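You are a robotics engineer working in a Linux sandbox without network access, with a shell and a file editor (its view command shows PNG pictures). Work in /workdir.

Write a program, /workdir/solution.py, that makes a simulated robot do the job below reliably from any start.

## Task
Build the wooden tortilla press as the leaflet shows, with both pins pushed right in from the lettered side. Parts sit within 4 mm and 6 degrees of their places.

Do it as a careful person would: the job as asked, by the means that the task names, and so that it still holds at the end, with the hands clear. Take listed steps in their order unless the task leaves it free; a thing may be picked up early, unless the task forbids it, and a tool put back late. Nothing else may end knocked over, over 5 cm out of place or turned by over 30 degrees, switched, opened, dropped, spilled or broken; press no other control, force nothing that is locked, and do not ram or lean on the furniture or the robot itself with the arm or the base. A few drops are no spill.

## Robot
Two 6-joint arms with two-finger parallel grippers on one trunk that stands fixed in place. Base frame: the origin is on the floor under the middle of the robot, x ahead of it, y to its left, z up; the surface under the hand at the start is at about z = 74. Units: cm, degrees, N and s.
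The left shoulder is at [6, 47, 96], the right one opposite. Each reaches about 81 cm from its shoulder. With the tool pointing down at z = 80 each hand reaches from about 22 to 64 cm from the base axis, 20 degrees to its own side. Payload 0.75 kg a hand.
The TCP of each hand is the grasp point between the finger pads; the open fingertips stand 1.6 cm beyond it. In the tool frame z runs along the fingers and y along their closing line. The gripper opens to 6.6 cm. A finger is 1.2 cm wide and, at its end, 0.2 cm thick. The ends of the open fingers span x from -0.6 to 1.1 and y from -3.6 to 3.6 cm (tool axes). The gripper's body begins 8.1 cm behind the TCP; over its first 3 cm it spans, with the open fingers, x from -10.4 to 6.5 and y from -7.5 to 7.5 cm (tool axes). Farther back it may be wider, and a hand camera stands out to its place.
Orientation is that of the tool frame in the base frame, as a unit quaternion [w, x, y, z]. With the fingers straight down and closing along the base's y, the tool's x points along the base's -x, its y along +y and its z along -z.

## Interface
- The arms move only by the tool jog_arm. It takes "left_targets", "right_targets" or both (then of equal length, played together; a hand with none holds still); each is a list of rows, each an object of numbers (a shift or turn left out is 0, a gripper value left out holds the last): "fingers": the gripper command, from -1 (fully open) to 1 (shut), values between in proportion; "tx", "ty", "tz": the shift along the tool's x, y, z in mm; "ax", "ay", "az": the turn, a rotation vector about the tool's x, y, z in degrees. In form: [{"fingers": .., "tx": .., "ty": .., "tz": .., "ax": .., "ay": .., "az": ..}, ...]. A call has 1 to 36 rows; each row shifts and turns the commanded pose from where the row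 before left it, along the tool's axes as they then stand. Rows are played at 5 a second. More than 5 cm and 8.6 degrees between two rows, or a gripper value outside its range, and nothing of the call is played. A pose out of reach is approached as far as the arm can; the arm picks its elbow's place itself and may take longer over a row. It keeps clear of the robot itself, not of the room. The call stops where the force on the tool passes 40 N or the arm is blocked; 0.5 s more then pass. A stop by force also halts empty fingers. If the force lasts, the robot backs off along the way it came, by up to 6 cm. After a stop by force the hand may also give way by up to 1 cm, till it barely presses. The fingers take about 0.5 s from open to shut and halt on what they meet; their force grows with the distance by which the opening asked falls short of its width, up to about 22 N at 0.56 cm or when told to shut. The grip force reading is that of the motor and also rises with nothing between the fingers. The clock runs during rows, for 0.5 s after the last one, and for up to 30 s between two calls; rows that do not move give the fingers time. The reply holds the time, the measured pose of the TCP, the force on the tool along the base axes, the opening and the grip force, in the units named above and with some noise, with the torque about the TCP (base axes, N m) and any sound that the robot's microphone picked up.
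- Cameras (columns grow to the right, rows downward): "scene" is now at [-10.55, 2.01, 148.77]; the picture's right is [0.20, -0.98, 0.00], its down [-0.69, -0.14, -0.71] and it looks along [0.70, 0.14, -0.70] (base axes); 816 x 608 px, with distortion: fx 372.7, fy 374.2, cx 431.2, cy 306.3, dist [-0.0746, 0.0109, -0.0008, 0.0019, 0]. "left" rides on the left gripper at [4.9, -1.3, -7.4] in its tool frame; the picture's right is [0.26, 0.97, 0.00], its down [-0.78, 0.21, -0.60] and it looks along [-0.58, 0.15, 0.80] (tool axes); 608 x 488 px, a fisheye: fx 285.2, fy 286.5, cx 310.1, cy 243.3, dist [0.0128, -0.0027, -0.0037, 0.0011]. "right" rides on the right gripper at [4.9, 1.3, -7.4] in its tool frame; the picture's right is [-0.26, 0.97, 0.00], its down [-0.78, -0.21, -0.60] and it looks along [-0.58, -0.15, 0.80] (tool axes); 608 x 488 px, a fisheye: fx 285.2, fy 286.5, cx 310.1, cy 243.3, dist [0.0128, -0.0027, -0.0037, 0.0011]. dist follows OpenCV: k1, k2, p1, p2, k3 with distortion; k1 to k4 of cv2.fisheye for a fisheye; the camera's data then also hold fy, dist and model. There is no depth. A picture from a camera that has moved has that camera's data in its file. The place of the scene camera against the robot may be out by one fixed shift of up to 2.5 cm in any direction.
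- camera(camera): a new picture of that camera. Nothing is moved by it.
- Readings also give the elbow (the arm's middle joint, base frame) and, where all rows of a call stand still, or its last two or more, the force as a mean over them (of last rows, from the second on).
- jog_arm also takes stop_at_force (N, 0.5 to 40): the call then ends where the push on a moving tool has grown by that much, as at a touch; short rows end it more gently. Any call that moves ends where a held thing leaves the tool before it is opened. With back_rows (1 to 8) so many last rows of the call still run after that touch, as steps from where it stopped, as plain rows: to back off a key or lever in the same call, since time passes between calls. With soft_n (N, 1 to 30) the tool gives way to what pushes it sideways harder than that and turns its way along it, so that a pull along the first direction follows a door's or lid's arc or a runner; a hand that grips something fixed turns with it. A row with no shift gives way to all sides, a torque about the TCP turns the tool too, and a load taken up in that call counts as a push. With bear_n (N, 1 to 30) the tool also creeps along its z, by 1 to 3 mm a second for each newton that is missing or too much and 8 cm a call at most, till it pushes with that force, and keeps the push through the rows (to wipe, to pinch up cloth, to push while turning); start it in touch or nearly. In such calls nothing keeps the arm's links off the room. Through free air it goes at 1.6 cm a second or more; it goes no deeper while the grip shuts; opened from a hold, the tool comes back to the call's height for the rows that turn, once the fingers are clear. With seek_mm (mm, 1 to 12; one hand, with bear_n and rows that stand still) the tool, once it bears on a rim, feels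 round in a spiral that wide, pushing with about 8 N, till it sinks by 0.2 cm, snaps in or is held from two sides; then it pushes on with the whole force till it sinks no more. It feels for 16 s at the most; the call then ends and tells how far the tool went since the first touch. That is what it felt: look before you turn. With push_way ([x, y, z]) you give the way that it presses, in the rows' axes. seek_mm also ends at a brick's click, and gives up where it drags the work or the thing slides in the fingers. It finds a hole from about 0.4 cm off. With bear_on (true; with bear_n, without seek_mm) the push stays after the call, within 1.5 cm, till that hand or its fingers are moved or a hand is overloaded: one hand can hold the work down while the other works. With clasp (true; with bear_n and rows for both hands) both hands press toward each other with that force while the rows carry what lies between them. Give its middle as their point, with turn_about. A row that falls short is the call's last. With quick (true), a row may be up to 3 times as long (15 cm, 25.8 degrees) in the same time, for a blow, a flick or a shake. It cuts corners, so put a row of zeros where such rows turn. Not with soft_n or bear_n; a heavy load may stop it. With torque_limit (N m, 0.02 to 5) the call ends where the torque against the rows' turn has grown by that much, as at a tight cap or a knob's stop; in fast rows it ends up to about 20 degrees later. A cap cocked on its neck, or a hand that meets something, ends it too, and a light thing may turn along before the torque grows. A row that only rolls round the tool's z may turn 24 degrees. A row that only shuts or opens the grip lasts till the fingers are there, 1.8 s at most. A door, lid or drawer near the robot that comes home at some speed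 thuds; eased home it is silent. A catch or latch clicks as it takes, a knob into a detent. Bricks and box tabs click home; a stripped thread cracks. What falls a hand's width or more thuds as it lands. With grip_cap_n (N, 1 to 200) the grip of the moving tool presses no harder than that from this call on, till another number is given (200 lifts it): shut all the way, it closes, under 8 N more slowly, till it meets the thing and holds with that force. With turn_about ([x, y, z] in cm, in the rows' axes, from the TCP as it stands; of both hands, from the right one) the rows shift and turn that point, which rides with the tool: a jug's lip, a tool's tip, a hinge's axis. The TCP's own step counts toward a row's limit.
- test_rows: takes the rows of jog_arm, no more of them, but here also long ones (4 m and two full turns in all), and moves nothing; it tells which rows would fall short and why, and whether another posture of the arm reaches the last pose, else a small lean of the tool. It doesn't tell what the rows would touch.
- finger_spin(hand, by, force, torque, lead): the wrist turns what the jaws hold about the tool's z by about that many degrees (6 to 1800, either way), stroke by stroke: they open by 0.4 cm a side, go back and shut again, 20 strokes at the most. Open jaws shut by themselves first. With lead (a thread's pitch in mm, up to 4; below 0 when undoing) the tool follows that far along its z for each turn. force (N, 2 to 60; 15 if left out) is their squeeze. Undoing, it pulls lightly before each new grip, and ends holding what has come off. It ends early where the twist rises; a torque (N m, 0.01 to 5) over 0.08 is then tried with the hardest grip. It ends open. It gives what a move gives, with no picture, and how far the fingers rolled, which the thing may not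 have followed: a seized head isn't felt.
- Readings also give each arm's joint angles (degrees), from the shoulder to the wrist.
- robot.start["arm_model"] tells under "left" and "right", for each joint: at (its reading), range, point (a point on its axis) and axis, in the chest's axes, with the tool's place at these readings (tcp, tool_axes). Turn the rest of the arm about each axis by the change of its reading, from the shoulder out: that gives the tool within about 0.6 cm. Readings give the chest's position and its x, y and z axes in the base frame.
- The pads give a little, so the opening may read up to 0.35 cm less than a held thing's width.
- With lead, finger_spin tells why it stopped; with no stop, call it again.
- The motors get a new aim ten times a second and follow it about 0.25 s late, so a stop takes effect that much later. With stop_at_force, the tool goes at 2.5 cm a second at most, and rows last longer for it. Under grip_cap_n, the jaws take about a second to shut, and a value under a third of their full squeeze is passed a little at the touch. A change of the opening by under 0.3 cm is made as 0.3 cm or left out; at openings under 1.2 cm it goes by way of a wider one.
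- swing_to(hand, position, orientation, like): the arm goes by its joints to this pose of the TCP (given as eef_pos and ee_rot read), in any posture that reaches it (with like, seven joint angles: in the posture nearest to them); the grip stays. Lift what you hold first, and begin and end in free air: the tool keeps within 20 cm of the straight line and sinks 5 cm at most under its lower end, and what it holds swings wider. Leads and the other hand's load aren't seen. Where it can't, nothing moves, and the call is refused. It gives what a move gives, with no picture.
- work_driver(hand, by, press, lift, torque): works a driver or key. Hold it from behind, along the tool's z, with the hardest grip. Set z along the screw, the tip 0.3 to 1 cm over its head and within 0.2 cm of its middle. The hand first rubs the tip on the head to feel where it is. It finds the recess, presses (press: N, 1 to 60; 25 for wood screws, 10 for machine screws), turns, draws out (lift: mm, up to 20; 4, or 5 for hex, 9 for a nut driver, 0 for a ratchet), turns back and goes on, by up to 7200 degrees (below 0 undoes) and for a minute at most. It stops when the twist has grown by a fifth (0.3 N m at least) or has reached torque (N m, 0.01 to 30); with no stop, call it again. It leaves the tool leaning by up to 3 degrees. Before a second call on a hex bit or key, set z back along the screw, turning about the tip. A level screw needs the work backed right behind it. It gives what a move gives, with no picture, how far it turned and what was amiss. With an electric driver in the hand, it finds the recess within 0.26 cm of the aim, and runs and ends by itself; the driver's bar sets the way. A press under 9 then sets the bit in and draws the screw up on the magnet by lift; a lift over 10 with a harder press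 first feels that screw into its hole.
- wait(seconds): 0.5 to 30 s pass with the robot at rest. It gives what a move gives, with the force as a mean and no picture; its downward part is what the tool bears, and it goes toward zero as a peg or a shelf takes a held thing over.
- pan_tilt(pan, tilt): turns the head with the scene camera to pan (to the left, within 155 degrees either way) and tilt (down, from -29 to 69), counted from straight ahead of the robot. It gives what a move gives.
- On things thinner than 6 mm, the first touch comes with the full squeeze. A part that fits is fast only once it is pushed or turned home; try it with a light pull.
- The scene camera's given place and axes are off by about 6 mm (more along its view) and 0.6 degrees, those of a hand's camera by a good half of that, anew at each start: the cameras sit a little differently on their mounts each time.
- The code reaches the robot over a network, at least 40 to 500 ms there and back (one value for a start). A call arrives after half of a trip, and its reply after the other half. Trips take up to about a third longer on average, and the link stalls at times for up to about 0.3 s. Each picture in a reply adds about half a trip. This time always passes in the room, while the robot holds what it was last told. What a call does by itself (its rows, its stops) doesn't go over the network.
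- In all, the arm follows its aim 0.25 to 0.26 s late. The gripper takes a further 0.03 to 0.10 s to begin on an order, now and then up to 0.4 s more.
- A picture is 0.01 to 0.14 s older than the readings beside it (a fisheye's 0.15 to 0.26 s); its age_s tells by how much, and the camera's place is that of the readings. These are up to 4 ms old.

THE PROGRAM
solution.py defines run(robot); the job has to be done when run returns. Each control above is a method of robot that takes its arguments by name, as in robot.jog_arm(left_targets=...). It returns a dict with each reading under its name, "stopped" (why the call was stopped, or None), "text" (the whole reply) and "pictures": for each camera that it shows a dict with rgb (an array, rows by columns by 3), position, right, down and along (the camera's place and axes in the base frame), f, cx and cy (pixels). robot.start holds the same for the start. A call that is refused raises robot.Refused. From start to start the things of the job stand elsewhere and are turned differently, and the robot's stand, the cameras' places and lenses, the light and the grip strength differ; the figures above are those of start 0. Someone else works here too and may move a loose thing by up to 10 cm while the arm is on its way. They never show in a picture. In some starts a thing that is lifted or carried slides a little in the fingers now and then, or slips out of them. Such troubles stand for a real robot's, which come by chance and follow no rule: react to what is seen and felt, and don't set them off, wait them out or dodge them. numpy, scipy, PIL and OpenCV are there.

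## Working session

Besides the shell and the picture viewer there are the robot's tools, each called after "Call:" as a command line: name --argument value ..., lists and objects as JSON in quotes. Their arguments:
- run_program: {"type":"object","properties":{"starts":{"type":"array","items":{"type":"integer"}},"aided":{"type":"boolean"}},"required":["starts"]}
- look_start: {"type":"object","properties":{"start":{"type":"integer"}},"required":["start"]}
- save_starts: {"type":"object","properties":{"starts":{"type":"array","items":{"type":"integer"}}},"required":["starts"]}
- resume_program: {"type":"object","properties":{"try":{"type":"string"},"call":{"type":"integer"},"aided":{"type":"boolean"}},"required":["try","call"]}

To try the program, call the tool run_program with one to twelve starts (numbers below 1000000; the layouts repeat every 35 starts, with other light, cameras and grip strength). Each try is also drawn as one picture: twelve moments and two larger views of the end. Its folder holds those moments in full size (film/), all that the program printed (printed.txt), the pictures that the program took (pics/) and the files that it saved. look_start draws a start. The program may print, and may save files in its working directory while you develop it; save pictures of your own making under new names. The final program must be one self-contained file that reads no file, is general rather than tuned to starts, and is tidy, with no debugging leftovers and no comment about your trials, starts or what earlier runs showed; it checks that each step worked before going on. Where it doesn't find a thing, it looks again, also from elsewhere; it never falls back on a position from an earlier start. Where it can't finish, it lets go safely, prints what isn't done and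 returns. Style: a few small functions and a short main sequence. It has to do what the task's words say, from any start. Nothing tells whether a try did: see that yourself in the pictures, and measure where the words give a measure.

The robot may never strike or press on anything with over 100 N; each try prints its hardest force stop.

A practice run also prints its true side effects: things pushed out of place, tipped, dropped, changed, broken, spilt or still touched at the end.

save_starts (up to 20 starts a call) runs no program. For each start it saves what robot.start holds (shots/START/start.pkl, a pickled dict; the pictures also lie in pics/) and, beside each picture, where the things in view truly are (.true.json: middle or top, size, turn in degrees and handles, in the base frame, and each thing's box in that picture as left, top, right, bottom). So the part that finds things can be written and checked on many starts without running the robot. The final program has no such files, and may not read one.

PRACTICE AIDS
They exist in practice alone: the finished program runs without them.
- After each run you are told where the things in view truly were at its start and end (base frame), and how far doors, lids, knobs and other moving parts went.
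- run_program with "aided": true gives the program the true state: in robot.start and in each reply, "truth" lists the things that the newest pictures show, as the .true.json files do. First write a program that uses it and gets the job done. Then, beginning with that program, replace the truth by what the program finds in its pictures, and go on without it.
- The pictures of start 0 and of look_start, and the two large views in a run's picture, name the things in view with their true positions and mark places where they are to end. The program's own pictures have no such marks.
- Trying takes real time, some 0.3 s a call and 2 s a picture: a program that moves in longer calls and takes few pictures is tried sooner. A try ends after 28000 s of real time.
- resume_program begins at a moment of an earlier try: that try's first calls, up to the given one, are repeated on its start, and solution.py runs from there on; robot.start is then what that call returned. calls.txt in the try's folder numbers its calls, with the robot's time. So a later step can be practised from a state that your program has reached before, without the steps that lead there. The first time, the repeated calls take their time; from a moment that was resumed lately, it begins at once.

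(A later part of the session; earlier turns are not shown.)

```bash
cd /workdir && wc -l src/*.py && cat src/a_geom.py src/b_vision.py
```

```text
  219 src/a_geom.py
  141 src/b_vision.py
  136 src/c_world.py
  236 src/d_arm.py
  137 src/e_survey.py
  339 src/f_plan.py
  498 src/g_job.py
 1706 total
"""Builds the wooden tortilla press: posts, plate, pin, lever, pin.

The parts are found by their colours and outlines, and a Kalman filter keeps their places
together with the errors of the arms and cameras. Units are cm and degrees; a pose is a
4 x 4 matrix, and most functions also take stacks of poses.
"""
import itertools

import cv2
import numpy as np
from numpy.linalg import inv, norm
from scipy.ndimage import grey_erosion
from scipy.spatial.distance import cdist
from scipy.spatial.transform import Rotation

TABLE = 74.0
OPEN = 6.6


class Trouble(Exception):
    """A step did not go as planned."""


# ---------------------------------------------------------------- poses

def unit(v):
    return v / (norm(v, axis=-1, keepdims=True) + 1e-12)


def pose(at=(0, 0, 0), turn=(0, 0, 0)):
    at, turn = np.broadcast_arrays(np.array(at, float), np.array(turn, float))
    T = np.zeros(at.shape[:-1] + (4, 4))
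    turned = Rotation.from_rotvec(turn.reshape(-1, 3).copy(), degrees=True)
    T[..., :3, :3] = turned.as_matrix().reshape(at.shape + (3,))
    T[..., :3, 3], T[..., 3, 3] = at, 1
    return T


def pose6(v):
    return pose(v[..., :3], v[..., 3:])


def six(T):
    """Shift and rotation vector of a pose."""
    turn = Rotation.from_matrix(T[..., :3, :3].reshape(-1, 3, 3)).as_rotvec(degrees=True)
    return np.concatenate([T[..., :3, 3], turn.reshape(T.shape[:-2] + (3,))], -1)


def about(axis, degrees):
    return pose(turn=np.multiply.outer(degrees, np.eye(3)["xyz".index(axis)]))


def on_table(x, y, yaw):
    return pose(np.stack(np.broadcast_arrays(x, y, TABLE), -1)) @ about("z", yaw)


def bearing(way):
    return np.degrees(np.arctan2(way[..., 1], way[..., 0]))


def heading(T):
    return bearing(T[..., 0])


def raised(T, height):
    return pose((0, 0, height)) @ T


def flat(T):
    return on_table(T[0, 3], T[1, 3], heading(T))


def put(T, points):
    return np.asarray(points, float) @ np.swapaxes(T[..., :3, :3], -1, -2) + T[..., None, :3, 3]


def between(A, B):
    """Poses along the straight way from A to B."""
    step = six(inv(A) @ B)
    count = int(max(norm(step[:3]), norm(step[3:]) / 5)) + 1
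    return A @ pose6(np.outer(np.arange(1, count + 1) / count, step))


def grid(*axes):
    return np.stack(np.meshgrid(*axes, indexing="ij"), -1).reshape(-1, len(axes))


# ---------------------------------------------------------------- shapes

def loft(x0, x1, near, far=None):
    """A convex piece between two (y, z) sections."""
    return np.array([[(x0, *p) for p in near], [(x1, *p) for p in (near if far is None else far)]], float)


def box(x0, x1, y0, y1, z0, z1):
    return loft(x0, x1, [(y0, z0), (y1, z0), (y1, z1), (y0, z1)])


def disc(radius, z=0.0, corners=20):
    angle = np.arange(corners) * 2 * np.pi / corners
    return np.c_[radius * np.cos(angle), z + radius * np.sin(angle)]


def lathe(*profile):
    """Round pieces along x, from (x, radius) pairs."""
    return [loft(x0, x1, disc(r0), disc(r1)) for (x0, r0), (x1, r1) in zip(profile, profile[1:])]


def bore(x, z, half_width):
    """The two rims of a pin hole."""
    return [(np.array([(x + a, s * half_width, b) for a, b in disc(0.69, z, 16)]), np.array([0.0, s, 0]))
            for s in (-1, 1)]


class Shape:
    """A solid of convex pieces, with points spread along its edges."""
    SHARP, ROUND, RIM = range(3)

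    def __init__(self, tone, pieces, rims=(), bevel=0.0, step=0.35, smooth=False):
        self.tone, self.bevel, self.smooth = tone, bevel, smooth
        self.pieces = [p.reshape(-1, 3) for p in pieces]
        self.corners = np.vstack(self.pieces)
        self.middle, self.top = (self.corners.min(0) + self.corners.max(0)) / 2, self.corners[:, 2].max()
        self.planes = np.tile([0, 0, 0, -1.0], (len(pieces), max(p.shape[1] for p in pieces) + 2, 1))
        edges = [(a, b, out, out, self.RIM) for rim, out in rims for a, b in zip(rim, np.roll(rim, -1, 0))]
        for planes, (A, B) in zip(self.planes, pieces):
            n, A2, B2 = len(A), np.roll(A, -1, 0), np.roll(B, -1, 0)
            caps = [np.cross(C[1] - C[0], C[2] - C[0]) for C in (A, B)]
            out, on = unit(np.vstack([np.cross(A2 - A, B - A), *caps])), np.vstack([A, A[0], B[0]])
            out *= np.sign(((on - (A + B).mean(0) / 2) * out).sum(1))[:, None]
            planes[:n + 2] = np.c_[out, -(out * on).sum(1)]
            for i in range(n):
                edges += [(A[i], A2[i], out[i], out[n], self.SHARP), (B[i], B2[i], out[i], out[n + 1], self.SHARP),
                          (A[i], B[i], out[(i - 1) % n], out[i], self.ROUND if n > 8 else self.SHARP)]
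        self.spread_points(edges, step)

    def spread_points(self, edges, step):
        """Samples the edges and drops the seams between pieces."""
        counts = [max(1, round(norm(e[1] - e[0]) / step)) for e in edges]
        a, b, face1, face2, kind = (np.repeat(v, counts, 0) for v in map(np.array, zip(*edges)))
        points = a + (b - a) * np.concatenate([(np.arange(c) + 0.5) / c for c in counts])[:, None]
        along = unit(b - a)
        fill = np.mean([self.inside(points + 0.02 * (np.cos(t) * face1 + np.sin(t) * np.cross(along, face1)))
                        for t in (np.arange(24) + 0.5) * np.pi / 12], 0)
        keep = (kind == self.RIM) | np.where(kind == self.ROUND, fill < 0.55, (abs(fill - 0.5) > 0.1) & (fill < 0.9))
        self.points, self.along, self.face1, self.face2, self.kind, self.hollow = (
            v[keep] for v in (points, along, face1, face2, kind, fill > 0.55))

    def inside(self, points):
        return ((self.planes[..., :3] @ points.T + self.planes[..., 3:]).max(1) < 0).any(0)

    def hides(self, eye, points, shrink=0.02):
        """Which points lie behind the solid, seen from the eye."""
        rate = self.planes[..., :3] @ (points - eye).T
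        rate = np.where(abs(rate) < 1e-9, 1e-9, rate)
        t = -(self.planes[..., :3] @ eye + self.planes[..., 3] + shrink)[..., None] / rate
        return (np.where(rate < 0, t, 0).max(1).clip(0) < np.where(rate > 0, t, 1).min(1).clip(None, 1)).any(0)

    def seen(self, eye):
        """The edge points that the eye sees: places, directions, outward ways, and which are on the contour."""
        ray = unit(eye - self.points)
        lit1, lit2 = (self.face1 * ray).sum(1), (self.face2 * ray).sum(1)
        sharp, contour = self.kind == self.SHARP, (lit1 * lit2 < 0) & ~self.hollow
        ok = np.where(self.kind == self.ROUND, contour, np.maximum(lit1, lit2) > 0.12) | self.hollow & sharp
        ok[ok] = ~self.hides(eye, self.points[ok])
        corner = (self.face1 + self.face2) / (1 + (self.face1 * self.face2).sum(1))[:, None]
        out = unit(np.cross(self.along, ray))
        out *= np.where((corner * out).sum(1) < 0, -1, 1)[:, None]
        if self.smooth:
            ok[ok] = ~self.hides(eye, eye + 3 * (self.points + 0.04 * out - eye)[ok], 0)
        rounding = (np.where(contour[:, None], out, unit(corner)) - corner) * (sharp & ~self.hollow)[:, None]
        return (self.points + self.bevel * rounding)[ok], self.along[ok], out[ok], contour[ok]


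def base_shape():
    pieces = [box(-12, 12, -8.5, 8.5, 0, 1.2), box(-8.2, 8.2, -8.5, 8.5, 1.2, 2.8)]
    for x0, x1 in (-12, -8.2), (8.2, 12):
        pieces.append(loft(x0, x1, [(-1.45, 1.2), (1.45, 1.2), (1.95, 2.8), (-1.95, 2.8)]))
        pieces += [loft(x0, x1, [(s * 4.85, 1.2), (s * 8.5, 1.2), (s * 8.5, 2.8), (s * 4.35, 2.8)]) for s in (-1, 1)]
    return Shape("dark", pieces)


def post_shape(height):
    foot = loft(-1.6, 1.6, [(-1.6, 0), (1.6, 0), (1.1, 1.6), (-1.1, 1.6)])
    return Shape("light", [foot, box(-1.6, 1.6, -1.1, 1.1, 1.6, height)], bore(0, height - 2, 1.1), 0.04, 0.25)


def finger_shape(opening, sections):
    """Both fingers in the tool frame, from sections (z, x from, x to, thickness)."""
    pieces = []
    for s in -1, 1:
        rings = [[(x, s * (opening / 2 + y), z) for x, y in ((x0, 0), (x1, 0), (x1, thick), (x0, thick))]
                 for z, x0, x1, thick in sections]
        pieces += [np.array(pair) for pair in zip(rings, rings[1:])]
    return Shape("black", pieces, step=0.25)


FINGER = [(1.58, -0.11, 0.89, 0.09), (-2, -0.73, 1.83, 0.92), (-4, -1.2, 2.6, 3.6), (-8, -2, 2.6, 3.6)]
GRIPPER = Shape("black", [box(-4, 6.5, -7.5, 7.5, -12, -7), box(-4, 4, -4, 4, -24, -12)], step=9)
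SHAPES = {
    "base": base_shape(),
    "short post": post_shape(7.3),
    "tall post": post_shape(10.1),
    "plate": Shape("dark", [box(-8, 8, -8, 8, 0, 2.2), box(-11.4, 6, -1.95, 1.95, 2.2, 5.2)],
                   bore(-9.8, 3.7, 1.95), 0.12),
    "lever": Shape("light", [box(-5.8, 12.95, -1.95, 1.95, 0, 2.6), loft(-12.95, -5.8, disc(1.14, 1.3))],
                   bore(11.35, 1.3, 1.95), 0.03),
    "pin": Shape("dark", lathe((-2.3, 0.85), (-2.05, 1.1), (-0.3, 1.1), (0, 0.8))
                 + lathe((0, 0.6), (8.3, 0.6), (9, 0.28)), step=0.25, smooth=True),
    "pin rest": Shape("light", [box(-5.5, 5.5, -3, 3, 0, 1.6)]),
    "leaflet": Shape("grey", [np.array([[(x, y, z) for x, z in ((0, 0), (0.3, 0), (13.7, 26.5), (13.4, 26.5))]
                                         for y in (-21, 21)], float)], step=1),
}
RESTS = {kind: [np.eye(4)] for kind in SHAPES} | {
    "pin": [pose((0, 0, 2.2)), pose((0, 0, 1.1), (0, 3.4, 0))],
    **{kind: [np.eye(4), pose((0, 0, 1.6), (0, 90, 0)), pose((0, 0, 1.6), (90 + tilt, 0, 0))]
       for kind, tilt in (("short post", 3.9), ("tall post", 2.8))}}
HOLES = {"short post": (0, 0, 5.3), "tall post": (0, 0, 8.1), "plate": (-9.8, 0, 3.7), "lever": (11.35, 0, 1.3)}
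MASS = {"plate": 0.46, "lever": 0.14, "tall post": 0.045, "short post": 0.035, "pin": 0.015}


# ---------------------------------------------------------------- pictures

def sample(image, pixels):
    count = pixels.size // 2
    rows = np.resize(pixels.astype(np.float32), (count // 512 + 1, 512, 2))
    values = cv2.remap(image, rows, None, cv2.INTER_LINEAR, borderMode=cv2.BORDER_REPLICATE)
    return values.reshape(-1, *image.shape[2:])[:count].reshape(pixels.shape[:-1] + image.shape[2:])


def step_up(x):
    return 0.5 + 0.5 * np.tanh(x)


class Picture:
    """A picture with its lens, and maps of the tones that the things have against the table's colour."""

    def __init__(self, data, table_colour=None):
        self.data, self.size = data, np.array(data["rgb"].shape[1::-1])
        self.pose = pose(data["position"])
        self.pose[:3, :3] = Rotation.from_matrix(np.c_[data["right"], data["down"], data["along"]]).as_matrix()
        rgb = cv2.GaussianBlur(data["rgb"].astype(np.float32), (0, 0), 0.6)
        self.colours = rgb @ np.float32([[1 / 3, 2, 0], [1 / 3, -2, 2], [1 / 3, 0, -2]])
        logs = np.log(cv2.GaussianBlur(rgb, (0, 0), 0.6) + 4) @ np.float32([[1, 0, 0], [-1, 1, 1], [0, -1, 0]])
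        self.table_colour = self.find_table_colour(logs) if table_colour is None else table_colour
        red, yellow, bright = np.moveaxis(logs - self.table_colour, -1, 0)
        wood, dark = step_up((red + yellow - 0.24) / 0.08), step_up((red - yellow - 0.06) / 0.06)
        grey = (1 - wood) * step_up((red + yellow + 0.3) / 0.04) * step_up((bright + 0.9) / 0.1)
        paper, black = step_up((-red - yellow - 0.08) / 0.03), step_up((-bright - 1.1) / 0.2)
        self.cream = bright - 3 * red
        self.tones = {"dark": wood * np.maximum(dark, black), "light": wood * (1 - dark),
                      "grey": grey * (0.7 + 0.3 * paper), "black": (1 - wood) * black}

    def find_table_colour(self, logs):
        points = put(inv(self.pose), grid(np.arange(36, 64), np.arange(-35, 45), [TABLE]))
        values = sample(logs, self.pixels(points[self.shows(points)]))
        return np.median(values[values[:, 2] > np.percentile(values[:, 2], 65)], 0)

    def pixels(self, points):
        """Where points (camera frame) lie in the picture."""
        k, (x, y, z) = self.data["dist"], np.moveaxis(points, -1, 0)
        if self.data["model"] == "fisheye":
            r = np.hypot(x, y) + 1e-9
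            angle = np.arctan2(r, z)
            scale = angle * np.polyval([*k[3::-1], 1], angle ** 2) / r
            u, v = x * scale, y * scale
        else:
            x, y = x / z, y / z
            r2 = x * x + y * y
            scale = np.polyval([k[4], k[1], k[0], 1], r2) + 2 * (k[2] * y + k[3] * x)
            u, v = x * scale + k[3] * r2, y * scale + k[2] * r2
        return np.stack([u * self.data["f"] + self.data["cx"], v * self.data["fy"] + self.data["cy"]], -1)

    def shows(self, points, others=()):
        """Which points are in the picture and not behind the other (shape, pose) pairs."""
        pixels = self.pixels(points)
        ok = ((pixels > 4) & (pixels < self.size - 5)).all(-1) & (points[..., 2] > 0.5 * norm(points, axis=-1))
        for shape, T in others:
            ok[ok] = ~shape.hides(inv(T)[:3, 3], put(inv(T), points[ok]), -0.1)
        return ok

    def outline(self, shape, T, others):
        """The visible edge points of a shape at T: pixels, normals, and pixels moved per cm and degree."""
        points, along, _, contour = shape.seen(inv(T)[:3, 3])
        ok = self.shows(put(T, points), others)
        if shape.tone == "black":
            ok &= contour & (points[:, 2] > FINGER[1][0] + 0.05)
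        points, along = points[ok], along[ok]
        pixels = self.pixels(put(T, points))
        rates = np.stack([self.pixels(put(T, points + 1e-3 * e)) - pixels for e in np.eye(3)], -1) / 1e-3
        normals = unit(np.einsum("nij,nj->ni", rates, along))[:, ::-1] * (1, -1)
        shift = np.einsum("ni,nij->nj", normals, rates)
        return pixels, normals, np.c_[shift, np.radians(np.cross(points, shift))]

    def edges_near(self, pixels, normals, reach):
        """Offsets and strengths of the colour steps along each normal."""
        steps = np.arange(-reach - 1, reach + 1.01, 0.5)
        line, side = pixels[:, None] + steps[:, None] * normals[:, None], normals[:, None, ::-1] * (1.2, -1.2)
        colours = sum(sample(self.colours, line + s * side) for s in (-1, 0, 1)) / 3
        slope = norm(colours[:, 2:] - colours[:, :-2], axis=2)
        a, b, c = slope[:, :-2], slope[:, 1:-1], slope[:, 2:]
        strength = np.clip(b / (0.15 * colours[:, 2:-2, 0] + 4) - 0.15, 0, 1) ** 1.5
        return steps[2:-2] + 0.25 * np.clip((a - c) / (a - 2 * b + c - 1e-6), -1, 1), strength * (b > a) * (b >= c)

    def blank(self, shape, T):
        """Takes a thing that is known off the map of its tone."""
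        for piece in shape.pieces:
            corners = cv2.convexHull(np.int32(self.pixels(put(T, piece)).round()))
            cv2.fillConvexPoly(self.tones[shape.tone], corners, 0)

    def contrast(self, shape, poses, others=(), band=4.0):
        """For poses near the first one: how well the shape's tone ends at its contour (1 at best)."""
        eye = inv(poses[0])[:3, 3]
        points, _, out, contour = shape.seen(eye)
        out = out * band / self.data["f"] * norm(points - eye, axis=1)[:, None]
        ok = contour & self.shows(put(poses[0], points), others)
        ok[ok] = ~shape.hides(eye, (eye + 3 * (points + out - eye))[ok])
        ok = np.flatnonzero(ok)[::ok.sum() // 70 + 1]
        if len(ok) < 6:
            return np.zeros(len(poses))
        inner, outer = (sample(self.tones[shape.tone], self.pixels(put(poses, (points + s * out)[ok])))
                        for s in (-1, 1))
        return (inner - outer).mean(1)


def snap(picture, shape, T, prior, others, error, spreads):
    """Draws a shape's edges onto the picture's. Gives the score, the error of T and its covariance."""
    weight = inv(prior)
    for spread in spreads:
        pixels, normals, rates = picture.outline(shape, T @ pose6(error), others)
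        if len(pixels) < 15:
            return 0.0, error, prior
        offsets, strengths = picture.edges_near(pixels, normals, int(2.5 * spread + 1))
        step = np.zeros(6)
        for _ in range(5):
            misses = offsets - (rates @ step)[:, None]
            shares = strengths * np.exp(-0.5 * (misses / spread) ** 2)
            shares /= shares.sum(1, keepdims=True) + 0.05
            information = rates.T @ (rates * shares.sum(1)[:, None]) / (2 * spread ** 2) + weight
            pull = rates.T @ (shares * misses).sum(1) / (2 * spread ** 2) - weight @ (error + step)
            step += np.linalg.solve(information, pull)
        error = six(pose6(error) @ pose6(step))
    return shares.sum(1).mean() - 0.002 * error @ weight @ error, error, inv(information)


def fit(picture, shape, T, prior, others=(), wide=True):
    """The best match of a shape that is expected at T (camera frame) with this covariance."""
    rates = picture.outline(shape, T, others)[2]
    doubt = np.sqrt(np.einsum("ni,ij,nj->", rates, prior, rates) / max(len(rates), 1))
    seeds = np.zeros((1, 6))
    if wide and doubt > 3.5:
        random, root = np.random.default_rng(0), np.linalg.cholesky(prior).T
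        for scale, band, keep in (1.2, 6, 40), (0.3, 4, 20), (0.1, 3, 4):
            draws = seeds[random.integers(len(seeds), size=1500)] + scale * random.normal(size=(1500, 6)) @ root
            scores = picture.contrast(shape, T @ pose6(np.vstack([np.zeros(6), draws])), others, band)[1:]
            seeds = draws[np.argsort(0.003 * ((draws @ inv(root)) ** 2).sum(1) - scores)[:keep]]
        seeds = np.vstack([np.zeros(6), seeds])
    tries = [snap(picture, shape, T, prior, others, seed, spreads) for i, seed in enumerate(seeds)
             for spreads in ((2.5, 1.5, 1), (6, 4, 2.5, 1.5, 1))[:2 if i < 2 else 1]]
    return snap(picture, shape, T, prior, others, max(tries, key=lambda t: t[0])[1], (1, 0.8))
```

```bash
cd /workdir && cat src/c_world.py src/d_arm.py
```

```text
# ---------------------------------------------------------------- what is where

class Belief:
    """A Kalman filter over small errors, six numbers to a block."""

    def __init__(self):
        self.x, self.P = np.zeros(0), np.zeros((0, 0))

    def block(self, sigma):
        self.x, self.P = np.pad(self.x, (0, 6)), np.pad(self.P, (0, 6))
        block = slice(len(self.x) - 6, len(self.x))
        self.loosen(block, sigma)
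        return block

    def loosen(self, block, sigma):
        self.P[block, block] += np.diag(np.square(sigma))

    def fade(self, block, sigma, keep=0.0):
        """Forgets all but a share of what is known about a block."""
        self.x[block] *= keep
        self.P[block] *= keep
        self.P[:, block] *= keep
        self.loosen(block, np.multiply(sigma, np.sqrt(1 - keep ** 2)))

    def expect(self, pose_of):
        """A pose that depends on the state, its Jacobian and its covariance."""
        T = pose_of(self.x)
        J = six(inv(T) @ pose_of(self.x + 1e-3 * np.eye(len(self.x)))).T / 1e-3
        return T, J, J @ self.P @ J.T + np.diag(np.square([0.02] * 3 + [0.1] * 3))

    def learn(self, J, prior, error, covariance):
        gain = self.P @ J.T @ inv(prior)
        self.x += gain @ error
        self.P += gain @ (covariance - prior) @ gain.T


def lying(shift, turn):
    """The doubt about a thing that rests on a level surface."""
    return np.array([shift, shift, 0.03, 0.15, 0.15, turn])


class Thing:
    """A thing that is on the table, on another thing or in a hand."""

    def __init__(self, belief, kind):
        self.belief, self.kind, self.shape = belief, kind, SHAPES[kind]
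        self.block = belief.block(np.zeros(6))
        self.carrier = self.anchor = self.pivot = None
        self.lost = True

    def settle(self, T, sigma, carrier=None, pivot=None):
        """Takes the thing to be at T; its doubt is about the pivot, in the carrier's axes."""
        self.carrier, self.anchor = carrier, T if carrier is None else inv(carrier.pose()) @ T
        self.pivot = pose(self.anchor[:3, 3] if pivot is None else pivot)
        self.belief.fade(self.block, sigma)
        self.lost = False

    def loosen(self, sigma):
        self.belief.loosen(self.block, sigma)

    def pose(self, x=None):
        x = self.belief.x if x is None else x
        T = self.pivot @ pose6(x[..., self.block]) @ inv(self.pivot) @ self.anchor
        return T if self.carrier is None else self.carrier.pose(x) @ T

    def fallen(self):
        return "post" in self.kind and self.pose()[2, 2] < 0.7

    def pieces(self):
        """The room that the thing takes up, as convex pieces."""
        steps = [box(0.5 * z - 0.5, 20, -21, 21, 0, z).reshape(-1, 3) for z in np.arange(1.5, 28, 1.5)]
        T = self.pose()
        return [put(T, piece) for piece in (steps if self.kind == "leaflet" else self.shape.pieces)]


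class View:
    """A picture in which things can be measured; eye_of gives the camera's pose for a state."""

    def __init__(self, world, picture, eye_of, screens=()):
        self.world, self.picture, self.eye_of, self.screens = world, picture, eye_of, list(screens)
        dbg.view(self)  #D

    def eye(self):
        return self.eye_of(self.world.belief.x)

    def others(self, *without):
        to_eye = inv(self.eye())
        return self.screens + [(t.shape, to_eye @ t.pose()) for t in self.world.known() if t not in without]

    def edges_seen(self, thing):
        """For each edge point of a thing that faces the camera, whether it shows."""
        T = inv(self.eye()) @ thing.pose()
        return self.picture.shows(put(T, thing.shape.seen(inv(T)[:3, 3])[0]), self.others(thing))

    def measure(self, thing, *doubts, enough=0.7, wide=True, moved=None):
        """Fits a thing, with each doubt about it or about the moved thing till it fits well; learns from a good fit."""
        belief, before, fits = self.world.belief, self.world.belief.P, []
        for doubt in doubts or [np.zeros(6)]:
            belief.P = before.copy()
            (moved or thing).loosen(doubt)
            T, J, prior = belief.expect(lambda x: inv(self.eye_of(x)) @ thing.pose(x))
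            score, error, covariance = fit(self.picture, thing.shape, T, prior, self.others(thing), wide)
            dbg.fitted(self, thing, T, error, covariance, score, enough)  #D
            fits.append((score - 0.03 * len(fits), belief.P, J, prior, error, covariance))
            if score > 0.8:
                break
        score, loosened, *result = max(fits, key=lambda f: f[0])
        belief.P = loosened if score > enough else before
        if score > enough:
            belief.learn(*result)
        return bool(score > enough)


class Relief:
    """A height map of convex pieces on the table, widened by a margin."""
    CELL, CORNER, CELLS = 0.25, np.array([0, -90]), (440, 720)
    PLATFORM = box(0, 18.5, -89, 89, 0, 83).reshape(-1, 3)

    def __init__(self, pieces, margin):
        self.map = np.full(self.CELLS, TABLE, np.float32)
        for piece in sorted([self.PLATFORM, *pieces], key=lambda p: p[:, 2].max()):
            hull = cv2.convexHull(np.int32((piece[:, :2] - self.CORNER) / self.CELL)[:, ::-1].copy())
            cv2.fillConvexPoly(self.map, hull, piece[:, 2].max() + margin / 2)
        size = 2 * round(margin / self.CELL) + 1
        self.map = cv2.dilate(self.map, cv2.getStructuringElement(cv2.MORPH_ELLIPSE, (size, size)))

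    def height(self, points):
        cells = np.clip(np.int32((points[..., :2] - self.CORNER) / self.CELL), 0, np.subtract(self.CELLS, 1))
        return self.map[cells[..., 0], cells[..., 1]]

    def gap(self, poses, points):
        """How far the lowest of the points stays above the map, for each pose."""
        points = put(poses, points)
        return (points[..., 2] - self.height(points)).min(-1)


# ---------------------------------------------------------------- arms

UPPER, FORE, HAND, BEND = 30.6, 30.0, 20.0, 11.23
LIMITS = np.array([[-170, -80, 12, -170, 5, -173], [170, 81, 160, 170, 124, 173]])
DOWN = about("y", 180)


def forward(side, q):
    """The tool's pose for waist, shoulder, elbow, roll, pitch and spin."""
    T = pose((6, 47 * side, 96))
    for length, axis, angle in zip((0, 0, UPPER, FORE, 0, HAND), "zyyzyz", np.moveaxis(q, -1, 0)):
        T = T @ pose((0, 0, length)) @ about(axis, angle)
    return T


def backward(side, T):
    """The joints for a tool pose; the elbow is straight where the pose is out of reach."""
    x, y, z = np.moveaxis(T[..., :3, 3] - HAND * T[..., :3, 2] - (6, 47 * side, 96), -1, 0)
    elbow = np.arccos(np.clip((x * x + y * y + z * z - UPPER ** 2 - FORE ** 2) / (2 * UPPER * FORE), -1, 1))
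    shoulder = np.arctan2(np.hypot(x, y), z) - np.arctan2(FORE * np.sin(elbow), UPPER + FORE * np.cos(elbow))
    waist, shoulder, elbow = np.degrees([np.arctan2(y, x), shoulder, elbow])
    R = about("y", -shoulder - elbow) @ about("z", -waist) @ T
    wrist = [np.arctan2(R[..., 1, 2], R[..., 0, 2]), np.arccos(R[..., 2, 2].clip(-1, 1)),
             np.arctan2(R[..., 2, 1], -R[..., 2, 0])]
    return np.stack([waist, shoulder, elbow, *np.degrees(wrist)], -1)


def radii(q):
    """How far out the elbow, the wrist and the tool are."""
    _, shoulder, elbow, roll, pitch, _ = np.radians(np.moveaxis(q, -1, 0))
    hand = np.sin(shoulder + elbow) * np.cos(pitch) + np.cos(shoulder + elbow) * np.sin(pitch) * np.cos(roll)
    return np.cumsum([UPPER * np.sin(shoulder), FORE * np.sin(shoulder + elbow), HAND * hand], 0)


def strain(q, mass=0.0):
    """A cost that grows toward the limits of the joints and of the shoulder's strength, and is infinite beyond."""
    elbow, wrist, tool = radii(q)
    moment = 0.9 * (elbow + wrist) + (0.4 + mass) * tool
    room = np.stack([q[..., 2] - 14, 150 - q[..., 2], 80 - q[..., 1], 110 - abs(q[..., 3]),
                     q[..., 4] - 12, 118 - q[..., 4], 168 - abs(q[..., 5]), 1.3 * (122 - moment)], -1)
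    return np.where(room.min(-1) > 0, (np.clip(1 - room / 22, 0, 1) ** 2).sum(-1), np.inf)


def hand_points(opening):
    """Points on the outside of the gripper, in the tool frame."""
    fingers = [(x, s * (opening / 2 + y), z) for s in (-1, 1) for z in np.linspace(1.6, -8, 9)
               for x in (0.17 * z - 0.4, 0.4, 1.3 - 0.25 * max(z, -5)) for y in (0, min(1.1 - 0.55 * z, 3.8))]
    body = grid(np.linspace(-10.4, 6.5, 9), np.linspace(-7.5, 7.5, 8), [-8.1])
    back = grid([-10.4, -2, 6.5], [-7.5, -2.5, 2.5, 7.5], [-11.1, -14])
    return np.vstack([fingers, body, back])


def clearance(some, others):
    """The least gap between two sets of points with radii."""
    return (cdist(some[0], others[0]) - some[1][:, None] - others[1]).min()


class Arm:
    """One arm with its camera. Poses are the true ones, as far as the filter knows them."""
    SLACK = np.array([0.06, 0.06, 0.06, 0.15, 0.15, 0.15])

    def __init__(self, world, name):
        self.world, self.robot, self.belief, self.name = world, world.robot, world.belief, name
        self.side = 1 if name == "left" else -1
        self.offsets = self.belief.block([1, 0.8, 0.85, 2.4, 1.7, 2.2])
        self.skew = self.belief.block([0.15, 0.15, 0.2, 0.35, 0.35, 0.3])
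        self.slack = self.belief.block(self.SLACK)
        self.drift, self.bias, self.load = np.zeros(6), np.zeros((2, 6)), None
        self.mass, self.origin, self.shut = 0.0, None, False
        self.read(self.robot.start)
        self.aim, self.unsure = self.q - self.lag(self.q), True
        self.find_mount(Picture(self.robot.start["pictures"][name]))

    def read(self, reply):
        q = np.array(reply[self.name + "_joint angles"])[[0, 1, 3, 4, 5, 6]]
        q = q * [-self.side, 1, 1, -self.side, 1, -self.side] + [0, BEND, -BEND, 0, 0, 0]
        places = forward(self.side, q + np.vstack([np.zeros(6), 0.1 * np.eye(6)]))[:, :3, 3]
        J = (places[1:] - places[0]).T / 0.1
        self.q = q + J.T @ np.linalg.solve(J @ J.T + 0.2 * np.eye(3), reply[self.name + "_eef_pos"] - places[0])
        self.opening, self.time = reply[self.name + "_gripper_width"], reply["time"]

    def find_mount(self, picture):
        """Finds the camera's place on the gripper from the fingertips in a picture."""
        self.table_colour = picture.table_colour
        T = inv(picture.pose) @ forward(self.side, self.q)
        prior = np.diag(np.square([0.3, 0.3, 0.4, 0.05, 0.05, 0.05]))
        score, error, _ = fit(picture, finger_shape(self.opening, FINGER[:2]), T, prior)
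        dbg.log(self.name, "mount", score, error)  #D
        self.mount = inv(T @ pose(error[:3] * (score > 0.7)))

    def pose(self, x=None):
        x = self.belief.x if x is None else x
        return forward(self.side, self.q + x[..., self.offsets]) @ pose6(x[..., self.skew] + x[..., self.slack])

    def joints(self, T):
        """The readings at which the tool is at T."""
        x = self.belief.x
        return backward(self.side, T @ inv(pose6(x[self.skew] + x[self.slack]))) - x[self.offsets]

    def other(self):
        return self.world.arms[self.side > 0]

    def solids(self, T):
        """What the hand hides things with, at the tool pose T."""
        return [(finger_shape(min(self.opening + 0.55, OPEN), FINGER), T), (GRIPPER, T)]

    def look(self):
        picture = Picture(dbg.truth(self.robot.camera(camera=self.name))["pictures"][self.name], self.table_colour)
        other = self.other().solids(inv(self.pose() @ self.mount) @ self.other().pose())
        return View(self.world, picture, lambda x: self.pose(x) @ self.mount, self.solids(inv(self.mount))[:1] + other)

    def lag(self, q):
        """Reading less command of each joint: friction and sag, for the way in which it last went."""
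        upper, fore = np.sin(np.radians([q[1], q[1] + q[2]]))
        rising = [-0.12, -0.1 + 0.36 * upper + 0.22 * fore, 0.15, -0.15, -0.17, -0.1] + self.bias[1]
        falling = [0.13, 0.22 + 1.44 * upper + 0.96 * fore, 0.68, 0.12, 0.27, 0.1] + self.bias[0]
        elbow, _, tool = radii(q)
        sag = self.mass * np.array([0, 0.045 * tool, 0.05 * (tool - elbow), 0, 0, 0])
        return falling + (rising - falling) * (self.drift + 1) / 2 + sag

    def play(self, rows, free=True):
        slack = self.SLACK * (1 if free and self.mass < 0.3 else 2.5)
        for start in range(0, len(rows), 36):
            reply = self.robot.jog_arm(**{self.name + "_targets": rows[start:start + 36]})
            before = self.q
            self.read(reply)
            self.belief.fade(self.slack, slack, 0.93 * np.exp(-abs(self.q - before).max() / 25))
            dbg.moved(self, reply)  #D
            if reply["stopped"]:
                self.aim, self.unsure = self.q, True
                raise Trouble(f"the {self.name} arm was stopped: {reply['stopped']}")

    def follow(self, way, speed, free=True):
        """Goes through these joint readings, at most speed cm a row, and makes up for the joints' lag."""
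        way = np.vstack([self.q, way.clip(*LIMITS)])
        tools = forward(self.side, way)
        steps = six(inv(tools[:-1]) @ tools[1:])
        lengths = np.maximum(norm(steps[:, :3], axis=1), abs(np.diff(way, axis=0)).max(1) / 2) + 1e-6
        marks = np.r_[0, np.cumsum(lengths)]
        ramp = np.arange(1, int(marks[-1] / speed + 0.7 * min(marks[-1], 4)) + 2)
        pace = np.cumsum(np.minimum(np.minimum(ramp, ramp[::-1]), 3))
        rows, last = [], self.q
        for q in np.array([np.interp(pace / pace[-1] * marks[-1], marks, joint) for joint in way.T]).T:
            self.drift = np.clip(self.drift + (q - last) / 0.08, -1, 1)
            last, before, self.aim = q, forward(self.side, self.aim), q - self.lag(q)
            step = six(inv(before) @ forward(self.side, self.aim))
            parts = int(max(norm(step[:3]) / 4.8, norm(step[3:]) / 8.3)) + 1
            stops = before @ pose6(np.outer(np.arange(parts + 1) / parts, step))
            rows += [dict(zip(("tx", "ty", "tz", "ax", "ay", "az"), map(float, row * (10, 10, 10, 1, 1, 1))))
                     for row in six(inv(stops[:-1]) @ stops[1:])]
        self.play(rows + [{"tx": 0.0}], free)
        dbg.followed(self, last, free)  #D
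        if abs(self.q - last).max() > 6:
            self.unsure = True
            raise Trouble(f"the {self.name} arm did not get there")
        if free:
            self.bias += np.array([self.drift == -1, self.drift == 1]) * 0.4 * np.clip(self.q - last, -1, 1)

    def slide(self, *poses, speed=1.0, free=True):
        """Straight moves through these poses."""
        legs = [between(A, B) for A, B in zip([self.pose(), *poses], poses)]
        self.follow(self.joints(np.vstack(legs)), speed, free)

    def reach(self, T, within=0.12, point=(0, 0, 0), tries=5, free=True):
        """A straight move, repeated till a point of the tool is this near its place."""
        for _ in range(tries):
            self.slide(T, free=free)
            miss = norm(put(T, [point]) - put(self.pose(), [point]))
            dbg.log("    reach", miss)  #D
            if miss < within:
                return

    def hull(self):
        """Points on the gripper and on what it holds."""
        points = hand_points(self.opening)
        if self.load is None:
            return points
        shape = self.load.shape
        return np.vstack([points, put(inv(self.pose()) @ self.load.pose(), [*shape.points[::6], *shape.corners])])

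    def route(self, T):
        """Joint readings that lead up, over what is in the way and down to T, and their gap to the other arm."""
        here, hull, relief = self.pose(), self.hull(), self.world.relief(1.5, self.load)
        routes, other = [], self.other().outside(self.other().q)
        for drawn_in in np.outer([0, 1, 2], [0, -10, 18, 0, -8, 0]):
            for level in np.arange(min(here[2, 3], T[2, 3], 118), 120, 1.5):
                up, down = (self.joints(between(P, raised(P, max(level - P[2, 3], 0)))) for P in (here, T))
                across = np.linspace(up[-1], down[-1], 40) + np.outer(np.sin(np.linspace(0, np.pi, 40)), drawn_in)
                if relief.gap(forward(self.side, across.clip(*LIMITS) + self.belief.x[self.offsets]), hull).min() > 1:
                    break
            way = np.vstack([up, across, down[::-1], self.joints(T)])
            routes.append((way, clearance(self.outside(way[::3]), other)))
            if routes[-1][1] > 3:
                break
        return max(routes, key=lambda route: route[1])

    def travel(self, T):
        self.follow(self.route(T)[0], 3.5 if self.load is None else 2.5)

    def outside(self, q):
        """Points on the hand and inside the wrist and forearm for these readings, and the arm's radius at each."""
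        q = np.reshape(q, (-1, 6)) + self.belief.x[self.offsets]
        tools, hand = forward(self.side, q), np.vstack([hand_points(OPEN), (0, 0, -15)])
        elbow = put(pose((6, 47 * self.side, 96)) @ about("z", q[:, 0]) @ about("y", q[:, 1]), [(0, 0, UPPER)])
        wrist = put(tools, [(0, 0, -HAND)])
        points = np.concatenate([put(tools, hand), wrist + np.linspace(0, 1, 7)[:, None] * (elbow - wrist)], 1)
        return points.reshape(-1, 3), np.tile(np.r_[np.zeros(len(hand) - 1), np.full(8, 4.0)], len(q))

    def grip(self, opening):
        self.shut = opening == 0
        self.play([{"fingers": float(np.clip(1 - 2 * opening / OPEN, -1, 1))}, {"tx": 0.0}])

    def bear(self, load):
        """Takes on a load or none; the arm bends a little differently then."""
        mass = MASS[load.kind] if load else 0.0
        self.belief.loosen(self.slack, 8 * (mass - self.mass) * self.SLACK)
        self.load, self.mass = load, mass

    def holds(self):
        """Whether the load is still between the fingers."""
        if self.load:
            self.grip(0)
        return self.load is not None and self.opening > 1.5

    def park(self):
        """Goes out of the way; a swing there also makes the commanded pose known."""
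        T = pose((30, 55 * self.side, 105)) @ DOWN
        if norm(self.pose()[:3, 3] - T[:3, 3]) > 4:
            self.travel(T)
        if self.unsure:
            aim = forward(self.side, self.aim)
            turn = np.roll(Rotation.from_matrix(aim[:3, :3]).as_quat(), 1)
            self.read(self.robot.swing_to(hand=self.name, position=aim[:3, 3].tolist(), orientation=turn.tolist()))
            self.bias[:], self.unsure = 0, False
```

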